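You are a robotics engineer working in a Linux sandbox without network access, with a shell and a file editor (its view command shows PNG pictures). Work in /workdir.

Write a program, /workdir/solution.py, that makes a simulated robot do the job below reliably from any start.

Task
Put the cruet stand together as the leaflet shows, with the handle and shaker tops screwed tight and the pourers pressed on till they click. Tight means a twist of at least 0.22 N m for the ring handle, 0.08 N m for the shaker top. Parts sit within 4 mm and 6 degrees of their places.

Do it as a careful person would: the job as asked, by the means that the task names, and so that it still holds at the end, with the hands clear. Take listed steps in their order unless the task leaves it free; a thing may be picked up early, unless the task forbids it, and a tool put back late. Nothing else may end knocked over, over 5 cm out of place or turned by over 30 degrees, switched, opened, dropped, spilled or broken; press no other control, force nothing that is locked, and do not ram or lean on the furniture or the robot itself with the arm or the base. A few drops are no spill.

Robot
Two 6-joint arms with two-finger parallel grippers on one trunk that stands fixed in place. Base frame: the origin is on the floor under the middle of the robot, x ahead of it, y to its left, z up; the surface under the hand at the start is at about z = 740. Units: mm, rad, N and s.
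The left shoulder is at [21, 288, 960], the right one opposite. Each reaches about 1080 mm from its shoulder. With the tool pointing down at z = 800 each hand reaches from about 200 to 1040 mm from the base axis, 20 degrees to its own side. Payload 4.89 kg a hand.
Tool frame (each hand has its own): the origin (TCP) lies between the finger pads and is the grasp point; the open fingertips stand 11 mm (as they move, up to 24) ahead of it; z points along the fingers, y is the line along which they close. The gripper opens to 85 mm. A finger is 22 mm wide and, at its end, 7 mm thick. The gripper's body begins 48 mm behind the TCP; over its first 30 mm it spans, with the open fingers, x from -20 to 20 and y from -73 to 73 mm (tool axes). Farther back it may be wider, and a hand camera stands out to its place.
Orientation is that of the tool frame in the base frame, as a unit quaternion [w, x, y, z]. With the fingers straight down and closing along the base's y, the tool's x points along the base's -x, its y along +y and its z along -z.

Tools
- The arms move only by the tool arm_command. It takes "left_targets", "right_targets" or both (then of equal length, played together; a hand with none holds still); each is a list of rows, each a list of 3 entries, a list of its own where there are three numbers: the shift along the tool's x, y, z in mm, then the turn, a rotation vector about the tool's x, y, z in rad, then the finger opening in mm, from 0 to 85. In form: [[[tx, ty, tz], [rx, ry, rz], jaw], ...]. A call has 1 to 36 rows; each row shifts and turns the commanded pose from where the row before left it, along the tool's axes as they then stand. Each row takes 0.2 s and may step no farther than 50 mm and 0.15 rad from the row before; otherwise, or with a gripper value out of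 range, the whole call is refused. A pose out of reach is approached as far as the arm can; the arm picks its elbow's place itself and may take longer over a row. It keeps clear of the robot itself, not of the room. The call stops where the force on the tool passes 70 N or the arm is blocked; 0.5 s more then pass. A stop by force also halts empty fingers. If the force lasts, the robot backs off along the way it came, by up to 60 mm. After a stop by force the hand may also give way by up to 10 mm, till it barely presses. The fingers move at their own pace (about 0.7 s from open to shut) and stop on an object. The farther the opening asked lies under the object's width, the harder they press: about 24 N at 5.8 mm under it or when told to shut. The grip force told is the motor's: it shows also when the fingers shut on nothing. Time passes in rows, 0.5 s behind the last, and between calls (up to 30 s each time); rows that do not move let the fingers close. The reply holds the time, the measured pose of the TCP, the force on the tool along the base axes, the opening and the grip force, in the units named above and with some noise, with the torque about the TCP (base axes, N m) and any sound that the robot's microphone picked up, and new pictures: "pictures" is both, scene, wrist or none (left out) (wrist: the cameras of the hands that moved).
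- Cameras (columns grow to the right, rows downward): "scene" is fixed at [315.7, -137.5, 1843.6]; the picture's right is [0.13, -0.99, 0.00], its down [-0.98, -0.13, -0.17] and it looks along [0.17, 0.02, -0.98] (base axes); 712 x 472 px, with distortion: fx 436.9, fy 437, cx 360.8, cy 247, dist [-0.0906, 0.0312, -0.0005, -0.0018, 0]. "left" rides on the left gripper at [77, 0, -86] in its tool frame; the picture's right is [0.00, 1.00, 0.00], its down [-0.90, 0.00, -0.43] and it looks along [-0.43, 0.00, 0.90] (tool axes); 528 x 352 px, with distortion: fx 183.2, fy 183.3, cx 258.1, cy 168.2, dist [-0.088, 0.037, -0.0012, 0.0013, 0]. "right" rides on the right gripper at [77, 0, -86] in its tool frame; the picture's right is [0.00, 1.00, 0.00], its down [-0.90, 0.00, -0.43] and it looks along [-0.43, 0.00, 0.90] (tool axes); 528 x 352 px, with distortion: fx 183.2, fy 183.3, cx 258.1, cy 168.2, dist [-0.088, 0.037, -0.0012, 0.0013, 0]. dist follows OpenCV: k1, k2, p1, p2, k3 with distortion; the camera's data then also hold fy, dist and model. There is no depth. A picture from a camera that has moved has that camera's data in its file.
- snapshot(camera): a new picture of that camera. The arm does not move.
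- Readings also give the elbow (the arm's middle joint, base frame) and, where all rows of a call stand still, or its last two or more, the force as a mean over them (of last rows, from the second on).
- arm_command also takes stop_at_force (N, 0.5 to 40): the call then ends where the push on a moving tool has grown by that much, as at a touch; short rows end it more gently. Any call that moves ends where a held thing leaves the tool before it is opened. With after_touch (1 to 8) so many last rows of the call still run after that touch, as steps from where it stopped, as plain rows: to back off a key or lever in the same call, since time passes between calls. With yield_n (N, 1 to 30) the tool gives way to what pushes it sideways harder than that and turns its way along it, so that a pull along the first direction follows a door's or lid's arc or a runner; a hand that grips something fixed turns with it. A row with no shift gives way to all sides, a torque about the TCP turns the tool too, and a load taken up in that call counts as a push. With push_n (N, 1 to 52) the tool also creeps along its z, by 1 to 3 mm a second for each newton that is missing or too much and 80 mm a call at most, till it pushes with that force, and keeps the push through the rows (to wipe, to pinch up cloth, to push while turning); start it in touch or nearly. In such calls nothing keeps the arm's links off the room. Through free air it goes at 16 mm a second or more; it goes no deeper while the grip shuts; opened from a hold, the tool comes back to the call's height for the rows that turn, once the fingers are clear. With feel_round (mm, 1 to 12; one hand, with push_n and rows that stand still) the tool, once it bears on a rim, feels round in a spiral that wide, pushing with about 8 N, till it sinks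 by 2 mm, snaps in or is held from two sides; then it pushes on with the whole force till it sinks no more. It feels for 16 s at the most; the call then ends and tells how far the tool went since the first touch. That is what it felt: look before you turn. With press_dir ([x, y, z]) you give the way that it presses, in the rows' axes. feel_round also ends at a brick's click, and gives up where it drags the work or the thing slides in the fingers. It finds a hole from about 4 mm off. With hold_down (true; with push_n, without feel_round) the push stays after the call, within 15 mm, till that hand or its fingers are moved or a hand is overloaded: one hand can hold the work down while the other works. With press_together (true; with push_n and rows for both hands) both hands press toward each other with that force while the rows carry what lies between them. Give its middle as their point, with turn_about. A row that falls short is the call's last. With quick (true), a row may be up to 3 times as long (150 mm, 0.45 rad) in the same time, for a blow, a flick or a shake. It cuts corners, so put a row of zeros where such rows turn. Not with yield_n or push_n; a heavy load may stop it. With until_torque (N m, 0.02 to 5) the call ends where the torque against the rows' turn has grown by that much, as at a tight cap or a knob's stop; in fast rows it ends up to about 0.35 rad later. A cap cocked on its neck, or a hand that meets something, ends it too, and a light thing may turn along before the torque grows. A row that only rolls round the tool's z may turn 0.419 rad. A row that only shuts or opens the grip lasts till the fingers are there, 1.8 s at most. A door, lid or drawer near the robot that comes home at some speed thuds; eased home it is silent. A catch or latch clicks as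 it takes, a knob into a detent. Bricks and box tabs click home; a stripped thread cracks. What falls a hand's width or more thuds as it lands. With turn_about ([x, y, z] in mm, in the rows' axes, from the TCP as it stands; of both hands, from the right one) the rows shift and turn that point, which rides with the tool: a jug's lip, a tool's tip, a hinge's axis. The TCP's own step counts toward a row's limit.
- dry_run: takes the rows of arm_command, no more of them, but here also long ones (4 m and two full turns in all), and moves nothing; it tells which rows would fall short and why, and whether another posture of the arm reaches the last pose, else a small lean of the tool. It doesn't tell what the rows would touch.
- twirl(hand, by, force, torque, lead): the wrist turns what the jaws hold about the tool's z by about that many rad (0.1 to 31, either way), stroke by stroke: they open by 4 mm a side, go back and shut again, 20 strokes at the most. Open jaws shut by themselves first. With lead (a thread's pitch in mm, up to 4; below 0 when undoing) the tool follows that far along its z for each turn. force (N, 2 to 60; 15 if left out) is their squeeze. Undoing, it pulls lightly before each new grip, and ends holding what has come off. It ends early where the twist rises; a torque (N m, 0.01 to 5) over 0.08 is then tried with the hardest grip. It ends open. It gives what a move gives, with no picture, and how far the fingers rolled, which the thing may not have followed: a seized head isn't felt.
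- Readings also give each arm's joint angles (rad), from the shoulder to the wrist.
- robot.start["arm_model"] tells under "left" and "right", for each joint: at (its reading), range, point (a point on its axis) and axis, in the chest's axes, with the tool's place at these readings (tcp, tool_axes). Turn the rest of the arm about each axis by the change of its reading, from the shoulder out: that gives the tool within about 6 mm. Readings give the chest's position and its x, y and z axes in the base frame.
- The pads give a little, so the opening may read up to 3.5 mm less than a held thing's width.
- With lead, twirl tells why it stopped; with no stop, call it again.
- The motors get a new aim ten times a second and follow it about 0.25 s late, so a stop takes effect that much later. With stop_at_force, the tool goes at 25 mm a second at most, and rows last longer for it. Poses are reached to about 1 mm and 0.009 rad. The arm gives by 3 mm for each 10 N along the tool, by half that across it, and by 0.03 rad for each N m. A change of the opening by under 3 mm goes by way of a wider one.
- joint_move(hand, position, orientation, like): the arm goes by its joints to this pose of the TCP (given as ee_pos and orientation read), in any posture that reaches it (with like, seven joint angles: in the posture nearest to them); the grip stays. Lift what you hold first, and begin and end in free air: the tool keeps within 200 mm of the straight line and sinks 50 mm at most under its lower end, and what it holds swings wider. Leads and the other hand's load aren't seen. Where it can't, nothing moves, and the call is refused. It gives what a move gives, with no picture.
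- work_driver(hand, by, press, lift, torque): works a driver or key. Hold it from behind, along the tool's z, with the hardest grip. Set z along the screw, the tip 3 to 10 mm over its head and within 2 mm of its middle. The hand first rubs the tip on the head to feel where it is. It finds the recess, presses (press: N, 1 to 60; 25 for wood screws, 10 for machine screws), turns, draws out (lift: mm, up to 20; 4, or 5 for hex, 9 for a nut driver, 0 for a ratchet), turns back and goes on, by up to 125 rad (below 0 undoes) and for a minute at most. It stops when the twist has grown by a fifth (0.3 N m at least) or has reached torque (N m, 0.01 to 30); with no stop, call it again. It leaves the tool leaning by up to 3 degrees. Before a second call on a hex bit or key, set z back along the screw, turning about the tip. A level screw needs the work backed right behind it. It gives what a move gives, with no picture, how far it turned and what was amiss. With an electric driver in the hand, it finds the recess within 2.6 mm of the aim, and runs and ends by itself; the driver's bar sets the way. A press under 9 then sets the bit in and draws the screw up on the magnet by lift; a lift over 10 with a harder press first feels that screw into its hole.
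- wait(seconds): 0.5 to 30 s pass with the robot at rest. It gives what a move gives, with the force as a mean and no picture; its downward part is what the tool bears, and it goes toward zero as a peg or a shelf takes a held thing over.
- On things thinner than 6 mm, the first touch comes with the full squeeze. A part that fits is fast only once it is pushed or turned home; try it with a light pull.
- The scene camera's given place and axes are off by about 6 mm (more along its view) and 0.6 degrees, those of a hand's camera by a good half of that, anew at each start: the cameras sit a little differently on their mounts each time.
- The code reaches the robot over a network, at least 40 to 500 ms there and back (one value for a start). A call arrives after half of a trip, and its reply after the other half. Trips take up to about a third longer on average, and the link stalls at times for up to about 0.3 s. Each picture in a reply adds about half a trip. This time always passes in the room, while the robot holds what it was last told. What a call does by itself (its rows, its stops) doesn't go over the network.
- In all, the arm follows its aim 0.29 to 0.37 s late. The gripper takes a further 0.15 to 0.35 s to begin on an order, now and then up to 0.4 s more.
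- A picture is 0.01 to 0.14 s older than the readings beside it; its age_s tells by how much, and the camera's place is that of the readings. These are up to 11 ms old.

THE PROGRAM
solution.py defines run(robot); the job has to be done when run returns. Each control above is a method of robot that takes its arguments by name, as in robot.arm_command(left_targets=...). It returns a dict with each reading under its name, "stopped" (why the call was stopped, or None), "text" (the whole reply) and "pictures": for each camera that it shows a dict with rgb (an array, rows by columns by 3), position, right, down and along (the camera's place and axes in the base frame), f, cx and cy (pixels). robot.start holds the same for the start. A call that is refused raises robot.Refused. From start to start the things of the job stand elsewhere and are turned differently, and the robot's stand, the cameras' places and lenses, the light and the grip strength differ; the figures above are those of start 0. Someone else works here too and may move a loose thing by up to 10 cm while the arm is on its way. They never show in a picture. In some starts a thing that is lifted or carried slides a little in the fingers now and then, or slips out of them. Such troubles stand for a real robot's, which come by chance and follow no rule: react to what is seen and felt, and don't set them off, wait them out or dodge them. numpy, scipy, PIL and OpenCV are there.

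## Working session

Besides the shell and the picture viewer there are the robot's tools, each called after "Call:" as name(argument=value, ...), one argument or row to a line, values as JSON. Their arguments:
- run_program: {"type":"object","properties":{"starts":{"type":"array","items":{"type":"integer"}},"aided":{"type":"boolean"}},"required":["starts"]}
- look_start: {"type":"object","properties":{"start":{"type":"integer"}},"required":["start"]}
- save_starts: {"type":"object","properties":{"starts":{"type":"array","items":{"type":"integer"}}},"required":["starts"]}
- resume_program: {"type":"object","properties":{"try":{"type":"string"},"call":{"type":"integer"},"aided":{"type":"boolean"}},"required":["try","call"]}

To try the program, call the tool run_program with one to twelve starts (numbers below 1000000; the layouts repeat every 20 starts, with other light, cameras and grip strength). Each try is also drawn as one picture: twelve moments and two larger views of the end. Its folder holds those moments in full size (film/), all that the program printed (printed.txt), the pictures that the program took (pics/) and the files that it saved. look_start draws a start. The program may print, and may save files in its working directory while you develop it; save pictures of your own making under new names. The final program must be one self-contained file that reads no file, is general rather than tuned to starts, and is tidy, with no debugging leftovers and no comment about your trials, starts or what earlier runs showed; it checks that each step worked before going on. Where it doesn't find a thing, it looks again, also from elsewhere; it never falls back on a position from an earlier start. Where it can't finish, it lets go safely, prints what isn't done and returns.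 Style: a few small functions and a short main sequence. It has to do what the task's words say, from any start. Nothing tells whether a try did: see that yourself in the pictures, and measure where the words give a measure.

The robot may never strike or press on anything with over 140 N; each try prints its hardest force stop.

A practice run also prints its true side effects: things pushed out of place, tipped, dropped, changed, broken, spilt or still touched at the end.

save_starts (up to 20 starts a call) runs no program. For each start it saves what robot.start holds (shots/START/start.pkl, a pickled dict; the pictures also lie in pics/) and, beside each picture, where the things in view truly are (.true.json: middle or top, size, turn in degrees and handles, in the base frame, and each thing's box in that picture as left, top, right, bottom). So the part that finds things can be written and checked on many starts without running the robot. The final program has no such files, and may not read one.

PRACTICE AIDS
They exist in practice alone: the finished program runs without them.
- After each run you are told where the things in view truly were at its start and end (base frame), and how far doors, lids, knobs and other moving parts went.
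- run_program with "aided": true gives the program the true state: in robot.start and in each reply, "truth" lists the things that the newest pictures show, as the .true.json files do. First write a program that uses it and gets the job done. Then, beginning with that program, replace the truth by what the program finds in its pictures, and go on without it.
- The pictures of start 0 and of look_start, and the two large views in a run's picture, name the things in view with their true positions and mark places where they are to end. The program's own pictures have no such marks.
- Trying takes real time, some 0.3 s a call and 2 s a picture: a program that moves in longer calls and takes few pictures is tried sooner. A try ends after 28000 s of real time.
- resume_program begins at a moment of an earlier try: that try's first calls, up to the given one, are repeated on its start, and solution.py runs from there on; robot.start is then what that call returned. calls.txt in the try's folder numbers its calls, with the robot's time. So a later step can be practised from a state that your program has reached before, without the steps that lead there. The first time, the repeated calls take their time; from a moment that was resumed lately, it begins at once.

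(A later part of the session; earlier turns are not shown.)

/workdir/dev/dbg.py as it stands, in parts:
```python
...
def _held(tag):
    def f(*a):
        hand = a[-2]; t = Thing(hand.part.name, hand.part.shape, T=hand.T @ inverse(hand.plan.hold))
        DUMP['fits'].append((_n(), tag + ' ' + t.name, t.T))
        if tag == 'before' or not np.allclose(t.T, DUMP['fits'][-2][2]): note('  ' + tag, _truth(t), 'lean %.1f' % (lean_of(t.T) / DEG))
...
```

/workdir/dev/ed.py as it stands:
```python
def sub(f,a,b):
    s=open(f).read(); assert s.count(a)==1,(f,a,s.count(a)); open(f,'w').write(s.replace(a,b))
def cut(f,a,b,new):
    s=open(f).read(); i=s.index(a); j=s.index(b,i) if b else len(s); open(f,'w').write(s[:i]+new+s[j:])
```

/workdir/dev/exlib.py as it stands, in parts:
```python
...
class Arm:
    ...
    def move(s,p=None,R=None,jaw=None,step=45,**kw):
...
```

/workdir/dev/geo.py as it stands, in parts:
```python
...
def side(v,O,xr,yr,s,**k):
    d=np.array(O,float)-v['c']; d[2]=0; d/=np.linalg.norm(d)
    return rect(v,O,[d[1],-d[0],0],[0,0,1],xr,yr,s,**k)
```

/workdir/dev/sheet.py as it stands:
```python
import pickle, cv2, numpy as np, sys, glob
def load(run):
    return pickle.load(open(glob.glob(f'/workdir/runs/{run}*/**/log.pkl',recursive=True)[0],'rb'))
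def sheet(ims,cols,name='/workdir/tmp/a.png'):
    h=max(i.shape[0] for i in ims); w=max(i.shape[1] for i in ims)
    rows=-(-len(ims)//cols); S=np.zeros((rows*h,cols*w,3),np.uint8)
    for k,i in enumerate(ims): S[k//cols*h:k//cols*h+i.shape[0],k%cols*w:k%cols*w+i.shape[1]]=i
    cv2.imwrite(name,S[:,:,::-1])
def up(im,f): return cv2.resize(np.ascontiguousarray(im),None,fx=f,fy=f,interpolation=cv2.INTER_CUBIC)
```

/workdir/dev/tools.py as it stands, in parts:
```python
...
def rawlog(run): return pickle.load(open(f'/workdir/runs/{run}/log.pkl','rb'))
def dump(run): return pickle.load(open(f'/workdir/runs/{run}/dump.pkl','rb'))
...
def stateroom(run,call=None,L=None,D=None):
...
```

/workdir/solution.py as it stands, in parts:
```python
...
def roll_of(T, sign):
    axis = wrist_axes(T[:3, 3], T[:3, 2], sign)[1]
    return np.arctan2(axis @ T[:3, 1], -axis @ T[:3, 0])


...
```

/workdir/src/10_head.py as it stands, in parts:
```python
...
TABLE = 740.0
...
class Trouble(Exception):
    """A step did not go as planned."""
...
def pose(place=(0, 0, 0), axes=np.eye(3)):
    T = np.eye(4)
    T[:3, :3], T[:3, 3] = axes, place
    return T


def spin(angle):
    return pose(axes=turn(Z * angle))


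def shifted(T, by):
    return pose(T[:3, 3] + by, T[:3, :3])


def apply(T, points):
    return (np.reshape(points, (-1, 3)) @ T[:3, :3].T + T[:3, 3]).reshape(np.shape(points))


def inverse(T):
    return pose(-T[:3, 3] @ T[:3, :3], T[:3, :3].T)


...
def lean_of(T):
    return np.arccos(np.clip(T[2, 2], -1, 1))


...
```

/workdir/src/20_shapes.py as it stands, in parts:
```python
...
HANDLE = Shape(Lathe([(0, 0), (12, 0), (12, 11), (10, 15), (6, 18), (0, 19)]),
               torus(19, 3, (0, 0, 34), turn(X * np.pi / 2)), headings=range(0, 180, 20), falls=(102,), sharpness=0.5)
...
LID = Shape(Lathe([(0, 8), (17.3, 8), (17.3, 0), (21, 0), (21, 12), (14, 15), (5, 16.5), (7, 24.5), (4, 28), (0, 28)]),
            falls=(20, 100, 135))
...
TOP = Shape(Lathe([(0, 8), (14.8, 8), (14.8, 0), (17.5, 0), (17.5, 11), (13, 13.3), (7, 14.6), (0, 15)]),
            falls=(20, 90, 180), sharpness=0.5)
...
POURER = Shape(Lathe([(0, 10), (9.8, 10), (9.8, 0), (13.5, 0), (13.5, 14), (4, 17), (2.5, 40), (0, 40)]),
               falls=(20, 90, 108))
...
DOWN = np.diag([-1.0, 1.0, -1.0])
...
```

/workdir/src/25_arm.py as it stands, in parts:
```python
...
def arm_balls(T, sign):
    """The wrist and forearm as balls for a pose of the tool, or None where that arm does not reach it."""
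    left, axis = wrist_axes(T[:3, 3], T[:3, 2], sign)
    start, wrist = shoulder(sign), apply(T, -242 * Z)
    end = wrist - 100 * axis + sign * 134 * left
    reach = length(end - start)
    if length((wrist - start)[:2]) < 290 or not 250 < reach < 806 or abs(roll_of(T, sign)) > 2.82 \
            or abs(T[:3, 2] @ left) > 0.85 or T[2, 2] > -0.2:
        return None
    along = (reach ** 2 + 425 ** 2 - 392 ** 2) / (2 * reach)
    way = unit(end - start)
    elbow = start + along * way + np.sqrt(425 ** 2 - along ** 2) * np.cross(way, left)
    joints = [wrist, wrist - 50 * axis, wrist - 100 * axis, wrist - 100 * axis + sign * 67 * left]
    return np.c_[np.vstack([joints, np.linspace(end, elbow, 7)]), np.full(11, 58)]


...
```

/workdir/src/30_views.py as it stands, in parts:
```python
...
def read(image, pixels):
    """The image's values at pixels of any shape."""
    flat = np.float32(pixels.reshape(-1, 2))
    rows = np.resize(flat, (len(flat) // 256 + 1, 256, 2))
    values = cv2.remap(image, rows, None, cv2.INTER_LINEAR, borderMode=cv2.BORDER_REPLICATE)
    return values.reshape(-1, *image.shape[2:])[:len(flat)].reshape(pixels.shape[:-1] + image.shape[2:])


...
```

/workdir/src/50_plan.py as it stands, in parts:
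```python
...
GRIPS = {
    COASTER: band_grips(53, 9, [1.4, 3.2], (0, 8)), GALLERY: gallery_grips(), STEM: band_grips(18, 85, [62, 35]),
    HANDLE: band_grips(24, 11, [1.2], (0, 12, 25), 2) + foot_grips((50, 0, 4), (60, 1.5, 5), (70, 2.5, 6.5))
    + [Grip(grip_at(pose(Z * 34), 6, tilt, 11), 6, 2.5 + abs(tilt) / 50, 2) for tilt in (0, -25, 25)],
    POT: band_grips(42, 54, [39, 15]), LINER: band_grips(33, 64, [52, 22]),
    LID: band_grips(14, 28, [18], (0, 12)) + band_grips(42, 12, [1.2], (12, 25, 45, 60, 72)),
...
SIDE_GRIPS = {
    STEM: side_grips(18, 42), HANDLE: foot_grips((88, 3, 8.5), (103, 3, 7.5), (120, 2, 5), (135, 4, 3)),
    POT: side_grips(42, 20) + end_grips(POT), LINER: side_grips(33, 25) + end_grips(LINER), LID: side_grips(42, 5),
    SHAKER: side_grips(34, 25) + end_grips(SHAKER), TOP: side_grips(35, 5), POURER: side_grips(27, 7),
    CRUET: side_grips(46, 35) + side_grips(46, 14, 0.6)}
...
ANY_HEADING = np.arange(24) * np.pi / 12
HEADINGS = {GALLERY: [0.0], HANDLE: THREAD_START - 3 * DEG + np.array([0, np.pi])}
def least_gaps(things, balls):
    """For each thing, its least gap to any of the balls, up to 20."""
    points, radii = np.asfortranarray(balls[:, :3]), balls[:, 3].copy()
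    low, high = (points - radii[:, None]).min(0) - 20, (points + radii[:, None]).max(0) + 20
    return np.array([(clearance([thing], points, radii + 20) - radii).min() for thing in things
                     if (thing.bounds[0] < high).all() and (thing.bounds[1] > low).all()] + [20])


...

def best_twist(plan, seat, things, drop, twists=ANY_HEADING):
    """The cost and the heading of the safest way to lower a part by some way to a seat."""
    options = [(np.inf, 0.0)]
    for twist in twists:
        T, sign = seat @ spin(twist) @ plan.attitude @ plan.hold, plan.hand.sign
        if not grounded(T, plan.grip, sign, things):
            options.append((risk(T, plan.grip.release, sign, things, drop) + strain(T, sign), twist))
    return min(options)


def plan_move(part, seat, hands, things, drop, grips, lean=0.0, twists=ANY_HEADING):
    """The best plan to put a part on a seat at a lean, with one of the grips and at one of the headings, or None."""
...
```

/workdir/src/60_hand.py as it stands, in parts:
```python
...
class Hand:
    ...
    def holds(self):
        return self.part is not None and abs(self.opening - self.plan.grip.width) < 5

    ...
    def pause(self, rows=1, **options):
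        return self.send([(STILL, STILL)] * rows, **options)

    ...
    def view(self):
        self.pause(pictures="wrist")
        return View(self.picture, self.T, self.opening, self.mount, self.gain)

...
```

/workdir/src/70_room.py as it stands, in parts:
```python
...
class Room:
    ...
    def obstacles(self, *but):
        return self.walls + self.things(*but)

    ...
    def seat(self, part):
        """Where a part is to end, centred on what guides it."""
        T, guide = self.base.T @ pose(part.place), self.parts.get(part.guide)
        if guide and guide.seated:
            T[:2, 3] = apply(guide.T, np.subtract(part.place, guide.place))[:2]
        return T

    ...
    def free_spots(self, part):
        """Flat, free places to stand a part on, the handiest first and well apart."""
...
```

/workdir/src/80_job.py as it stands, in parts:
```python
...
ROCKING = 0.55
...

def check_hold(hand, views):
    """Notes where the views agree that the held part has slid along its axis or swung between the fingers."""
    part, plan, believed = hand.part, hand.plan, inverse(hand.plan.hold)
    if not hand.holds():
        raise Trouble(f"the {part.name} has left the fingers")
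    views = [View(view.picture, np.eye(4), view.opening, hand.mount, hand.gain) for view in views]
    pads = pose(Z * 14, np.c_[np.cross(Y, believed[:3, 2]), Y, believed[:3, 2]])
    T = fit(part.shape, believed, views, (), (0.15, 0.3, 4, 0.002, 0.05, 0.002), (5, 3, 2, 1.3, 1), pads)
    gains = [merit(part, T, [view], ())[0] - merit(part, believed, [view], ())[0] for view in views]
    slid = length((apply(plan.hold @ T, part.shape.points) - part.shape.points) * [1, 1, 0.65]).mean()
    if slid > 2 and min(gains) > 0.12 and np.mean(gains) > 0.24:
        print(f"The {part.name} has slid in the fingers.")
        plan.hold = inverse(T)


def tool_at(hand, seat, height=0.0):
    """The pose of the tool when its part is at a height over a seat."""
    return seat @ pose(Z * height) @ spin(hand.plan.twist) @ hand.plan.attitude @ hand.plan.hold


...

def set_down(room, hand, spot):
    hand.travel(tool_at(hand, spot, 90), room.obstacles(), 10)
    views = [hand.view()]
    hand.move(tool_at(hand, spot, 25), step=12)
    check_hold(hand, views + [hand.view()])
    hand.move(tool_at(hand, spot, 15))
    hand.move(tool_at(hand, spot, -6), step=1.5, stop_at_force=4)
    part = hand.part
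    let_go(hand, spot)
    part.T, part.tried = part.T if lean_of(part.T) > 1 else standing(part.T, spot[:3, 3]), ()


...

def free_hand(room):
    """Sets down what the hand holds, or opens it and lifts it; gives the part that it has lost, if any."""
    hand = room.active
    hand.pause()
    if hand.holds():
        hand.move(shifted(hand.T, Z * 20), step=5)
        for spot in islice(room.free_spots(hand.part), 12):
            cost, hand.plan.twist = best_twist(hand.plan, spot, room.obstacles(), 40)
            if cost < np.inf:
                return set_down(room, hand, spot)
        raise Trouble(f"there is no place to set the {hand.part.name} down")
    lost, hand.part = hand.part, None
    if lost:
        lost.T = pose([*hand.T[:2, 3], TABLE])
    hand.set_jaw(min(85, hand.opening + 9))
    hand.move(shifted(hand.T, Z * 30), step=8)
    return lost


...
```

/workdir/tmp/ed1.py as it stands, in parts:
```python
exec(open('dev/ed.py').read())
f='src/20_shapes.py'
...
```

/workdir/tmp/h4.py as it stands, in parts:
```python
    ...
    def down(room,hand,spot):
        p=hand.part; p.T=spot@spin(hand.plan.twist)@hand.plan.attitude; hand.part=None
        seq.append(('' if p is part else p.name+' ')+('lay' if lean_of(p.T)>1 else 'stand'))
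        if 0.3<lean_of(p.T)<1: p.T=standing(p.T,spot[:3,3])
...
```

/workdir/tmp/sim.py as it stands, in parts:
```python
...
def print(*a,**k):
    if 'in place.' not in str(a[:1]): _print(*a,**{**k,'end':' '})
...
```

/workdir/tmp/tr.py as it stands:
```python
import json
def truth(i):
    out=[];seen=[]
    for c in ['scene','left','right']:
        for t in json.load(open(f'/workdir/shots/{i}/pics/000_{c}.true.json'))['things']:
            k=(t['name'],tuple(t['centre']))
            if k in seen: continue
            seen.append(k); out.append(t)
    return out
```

```bash
cd /workdir; cp -r src tmp/src_035; cat > tmp/e1.py <<'E'
exec(open('dev/ed.py').read())
f='src/25_arm.py'
sub(f,'''    """The wrist and forearm as balls for a pose of the tool, or None where that arm does not reach it."""''',
'''    """The wrist and forearm as balls for a pose of the tool, or None where that arm does not reach it
    or would come near the table."""''')
sub(f,'''or abs(T[:3, 2] @ left) > 0.85 or T[2, 2] > -0.2:''','''or abs(T[:3, 2] @ left) > 0.85 or T[2, 2] > -0.2 or min(end[2], wrist[2]) < TABLE + 100:''')
sub(f,'''np.full(11, 58)]''','''[72, 58, 72, 58, 72] + [58] * 6]''')
f='src/50_plan.py'
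sub(f,'''def best_twist(plan,''','''def hanging(part, hold):
    """The pose over a spot in which a held part or the fingertips touch the table, with the tool straight down."""
    axes = DOWN @ hold[:3, :3].T
    low = np.vstack([part.shape.points, apply(hold, 26 * Z)])
    return pose([*-(axes @ part.shape.middle)[:2], -(low @ axes[2]).min()], axes)


def best_twist(plan,''')
f='src/80_job.py'
sub(f,'''def check_hold(hand, views):
    """Notes where the views agree that the held part has slid along its axis or swung between the fingers."""''',
'''def check_hold(room, hand, views, seat):
    """Notes where the views agree that the held part has slid along its axis or swung between the fingers,
    and then makes sure that the arm still has room to lower it to a seat."""''')
sub(f,'''        plan.hold = inverse(T)

''','''        plan.hold = inverse(T)
        arm = arm_balls(tool_at(hand, seat), hand.sign)
        if arm is None or least_gaps(room.obstacles(), arm).min() < 0:
            raise Trouble(f"the arm has no room to lower the {part.name} as it is now held")

''')
sub(f,"check_hold(hand, views + [hand.view()])\n    hand.move(tool_at(hand, spot, 15))\n    hand.move(tool_at(hand, spot, -6), step=1.5, stop_at_force=4)\n",
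"check_hold(room, hand, views + [hand.view()], spot)\n    hand.move(tool_at(hand, spot, 15))\n    with suppress(Trouble):\n        hand.move(tool_at(hand, spot, -6), step=1.5, stop_at_force=4)\n")
sub(f,"def set_down(room, hand, spot):\n",'''def set_down(room, hand, spot):
    """Lowers the held part onto a spot till something touches, and lets go.""" 
'''.replace('""" \n','"""\n'))
sub(f,"check_hold(hand, views + [hand.view()])","check_hold(room, hand, views + [hand.view()], seat)")
cut(f,"def free_hand(room):","    lost, hand.part = hand.part, None",'''def put_away(room, hand):
    """Sets the held part down on the first free spot that will take it, as planned or else just as it hangs."""
    part, plan = hand.part, hand.plan
    hand.move(shifted(hand.T, Z * 20), step=5)
    spots = list(islice(room.free_spots(part), 6))
    for plan.attitude, spot in product((plan.attitude, hanging(part, plan.hold)), spots):
        cost, plan.twist = best_twist(plan, spot, room.obstacles(), 40)
        if cost < np.inf and hand.holds():
            with suppress(Trouble):
                return set_down(room, hand, spot)
    if hand.holds():
        raise Trouble(f"there is no place to set the {part.name} down")


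def free_hand(room):
    """Sets down what the hand holds, or opens it and lifts it; gives the part that it has lost, if any."""
    hand = room.active
    hand.pause()
    if hand.holds():
        put_away(room, hand)
''')
f='dev/dbg.py'
sub(f,"hand = a[-2]; t","hand = a[-3]; t")
E
python3 tmp/e1.py; sed -n '/^def put_away/,/^def recover/p' src/80_job.py; awk 'length>120' src/*.py
```

```text
def put_away(room, hand):
    """Sets the held part down on the first free spot that will take it, as planned or else just as it hangs."""
    part, plan = hand.part, hand.plan
    hand.move(shifted(hand.T, Z * 20), step=5)
    spots = list(islice(room.free_spots(part), 6))
    for plan.attitude, spot in product((plan.attitude, hanging(part, plan.hold)), spots):
        cost, plan.twist = best_twist(plan, spot, room.obstacles(), 40)
        if cost < np.inf and hand.holds():
            with suppress(Trouble):
                return set_down(room, hand, spot)
    if hand.holds():
        raise Trouble(f"there is no place to set the {part.name} down")


def free_hand(room):
    """Sets down what the hand holds, or opens it and lifts it; gives the part that it has lost, if any."""
    hand = room.active
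    hand.pause()
    if hand.holds():
        put_away(room, hand)
    lost, hand.part = hand.part, None
    if lost:
        lost.T = pose([*hand.T[:2, 3], TABLE])
    hand.set_jaw(min(85, hand.opening + 9))
    hand.move(shifted(hand.T, Z * 30), step=8)
    return lost


def recover(room, part):
```

```bash
cd /workdir; cat > tmp/q2.py <<'E'
import sys
exec(open('dev/tools.py').read())
new=arm_balls
src=open('tmp/src_035/25_arm.py').read(); g=dict(globals()); exec(src,g); old=g['arm_balls']
def sim(run):
    L=rawlog(run); D=dump(run); out={}
    for tag,fn in (('old',old),('new',new)):
        globals()['arm_balls']=fn
        room=stateroom(run,None,L,D); res=[]
        for part in room.parts.values():
            if part.T is None: res.append('?'); continue
            steps=[]
            for k in range(4):
                plan=None
                if lean_of(part.T)<0.18 or part.shape is HANDLE:
                    grips=[g for g in GRIPS[part.shape] if g.straight or part.shape is not TOP]
                    plan=plan_move(part,room.seat(part),room.hands,room.obstacles(part),part.entry-part.place[2]+15,grips,twists=HEADINGS.get(part.shape,ANY_HEADING))
                if plan:
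                    steps.append('%s%d'%(plan.hand.side[0],round(np.degrees(np.arccos(min(1,-plan.hold[2,2])))))); break
                leans=[0.0]
                if lean_of(part.T)>1 and part.shape in SIDE_GRIPS:
                    leans+=[ROCKING]*(part.shape in (LID,TOP,POURER)); leans+=[lean_of(part.T) if 1.2<lean_of(part.T)<2.5 else np.pi/2]
                for lean,spot in product(leans,islice(room.free_spots(part),part.laid%4,part.laid%4+4)):
                    plan=plan_move(part,spot,room.hands,room.obstacles(part),40,GRIPS[part.shape]+(SIDE_GRIPS[part.shape] if lean else []),lean)
                    if plan: break
                if not plan: steps.append('NONE'); break
                steps.append('aside%.1f%s%d'%(lean,plan.hand.side[0],round(np.degrees(np.arccos(min(1,-plan.hold[2,2]))))))
                part.T=spot@spin(plan.twist)@plan.attitude if lean>ROCKING else spot; part.laid+=lean>ROCKING
            res.append('>'.join(steps)); part.T=room.seat(part); part.seated=True
        out[tag]=res
    print(run,[(p,a,b) for p,a,b in zip(room.parts,out['old'],out['new']) if a!=b or 'NONE' in b or 'aside' in b],flush=True)
for r in sys.argv[1:]: sim(r)
E
(OMP_NUM_THREADS=1 timeout 560 python3 tmp/q2.py $(cd runs; ls -d 033_* | head -10) > tmp/q2a.txt 2>&1 &) ; OMP_NUM_THREADS=1 timeout 560 python3 tmp/q2.py 033_start410 033_start411 $(cd runs; ls -d 034_*) > tmp/q2b.txt 2>&1; sleep 5; cat tmp/q2a.txt tmp/q2b.txt
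```

```text
033_start400 [('pepper shaker', 'aside0.0l45>r0', 'aside0.0l45>r0')]
033_start401 [('lid', 'aside0.0r0>l0', 'aside0.0r0>l0')]
033_start402 [('salt shaker', 'aside0.0l0>l0', 'aside0.0r0>l0')]
033_start403 [('left coaster', 'aside0.0r0>l8', 'aside0.0r0>l8'), ('right coaster', 'aside0.0l0>l0', 'aside0.0l0>l0')]
033_start404 [('red cruet', 'aside1.6r110>aside0.0l45>r12', 'aside1.6r110>aside0.0l45>r12')]
033_start405 [('pepper top', 'l0', 'r0')]
033_start406 [('pot', 'l25', 'r12')]
033_start407 []
033_start408 [('pepper top', 'aside0.0r0>r0', 'aside0.0r0>r0')]
033_start409 [('liner', 'aside0.0r60>l12', 'aside0.0r60>l12'), ('red cruet', 'aside0.0r60>r25', 'aside1.5r110>aside0.0l45>l12')]
033_start410 [('left coaster', 'aside0.0l0>l0', 'aside0.0l0>l0'), ('right coaster', 'aside0.0l0>l0', 'aside0.0l0>l0'), ('pot', 'aside0.0r25>l12', 'aside0.0r25>l12'), ('lid', 'l12', 'l0'), ('pepper top', 'aside0.0r25>l0', 'aside0.0r25>l0')]
033_start411 []
034_start12 []
034_start13 []
034_start14 [('right coaster', 'aside0.0l0>l0', 'aside0.0l0>l0'), ('liner', 'r45', 'r25'), ('green pourer', 'aside0.0r60>l0', 'aside0.0r60>l0')]
034_start15 [('right coaster', 'aside0.0l8>l0', 'aside0.0l8>l0'), ('red pourer', 'l0', 'r0')]
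034_start16 [('pepper top', 'aside0.0l12>l0', 'aside0.0l12>l0'), ('green pourer', 'aside2.0r135>aside0.6l90>l0', 'aside2.0r135>aside0.6l90>l0')]
034_start17 [('red cruet', 'aside1.6r135>aside0.0l45>l12', 'aside1.6r135>aside0.0l45>l12')]
034_start18 [('pepper shaker', 'r0', 'r25'), ('salt top', 'aside0.0r12>l0', 'aside0.0r12>l0'), ('green cruet', 'aside0.0r25>l12', 'aside0.0r25>l12'), ('red pourer', 'r0', 'r12')]
034_start19 []
```

```bash
cd /workdir; cat > tmp/q3.py <<'E'
exec(open('dev/tools.py').read())
room=stateroom('034_start14'); part=room.parts['green pourer']
for p in list(room.parts.values())[:14]: p.T=room.seat(p); p.seated=True
spot=next(room.free_spots(part)); plan=plan_move(part,spot,room.hands,room.obstacles(part),40,GRIPS[POURER],0.0)
h=plan.hand; h.part,h.plan=part,plan
T=tool_at(h,spot); print(spot[:3,3],T[:3,3],T[:3,2],roll_of(T,h.sign),(arm_balls(T,h.sign)[:,2]-TABLE).round())
plan.attitude=hanging(part,plan.hold); c,plan.twist=best_twist(plan,spot,room.obstacles(),40); T=tool_at(h,spot)
print(c,T[:3,3],T[:3,2],apply(T@inverse(plan.hold),part.shape.points)[:,2].min())
E
python3 tmp/q3.py; cat src/*.py > solution.py; python3 -m pyflakes solution.py 2>/dev/null; python3 -m py_compile solution.py; cp solution.py tmp/solution_036.py
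```

```text
Traceback (most recent call last):
  File "/workdir/tmp/q3.py", line 5, in <module>
    h=plan.hand; h.part,h.plan=part,plan
      ^^^^^^^^^
AttributeError: 'NoneType' object has no attribute 'hand'
```

```bash
cd /workdir; python3 - <<'E'
s=open('tmp/q3.py').read()
s=s.replace("spot=next(room.free_spots(part)); plan=plan_move(part,spot,room.hands,room.obstacles(part),40,GRIPS[POURER],0.0)","""for spot in islice(room.free_spots(part),4):
    plan=plan_move(part,spot,room.hands,room.obstacles(part),40,GRIPS[POURER],0.0); print(spot[:3,3],plan is not None)
    if plan: break""")
exec(s)
E
```

```text
[460. 245. 740.] False
[480.  45. 740.] True
[480.  45. 740.] [479.89  28.   762.54] [ 0.01  0.87 -0.5 ] 2.0305323146435215 [144. 124. 105. 105. 105. 170. 235. 300. 365. 430. 494.]
0.2977179839678928 [486.3   45.   777.68] [-0.  0. -1.] 740.0
```

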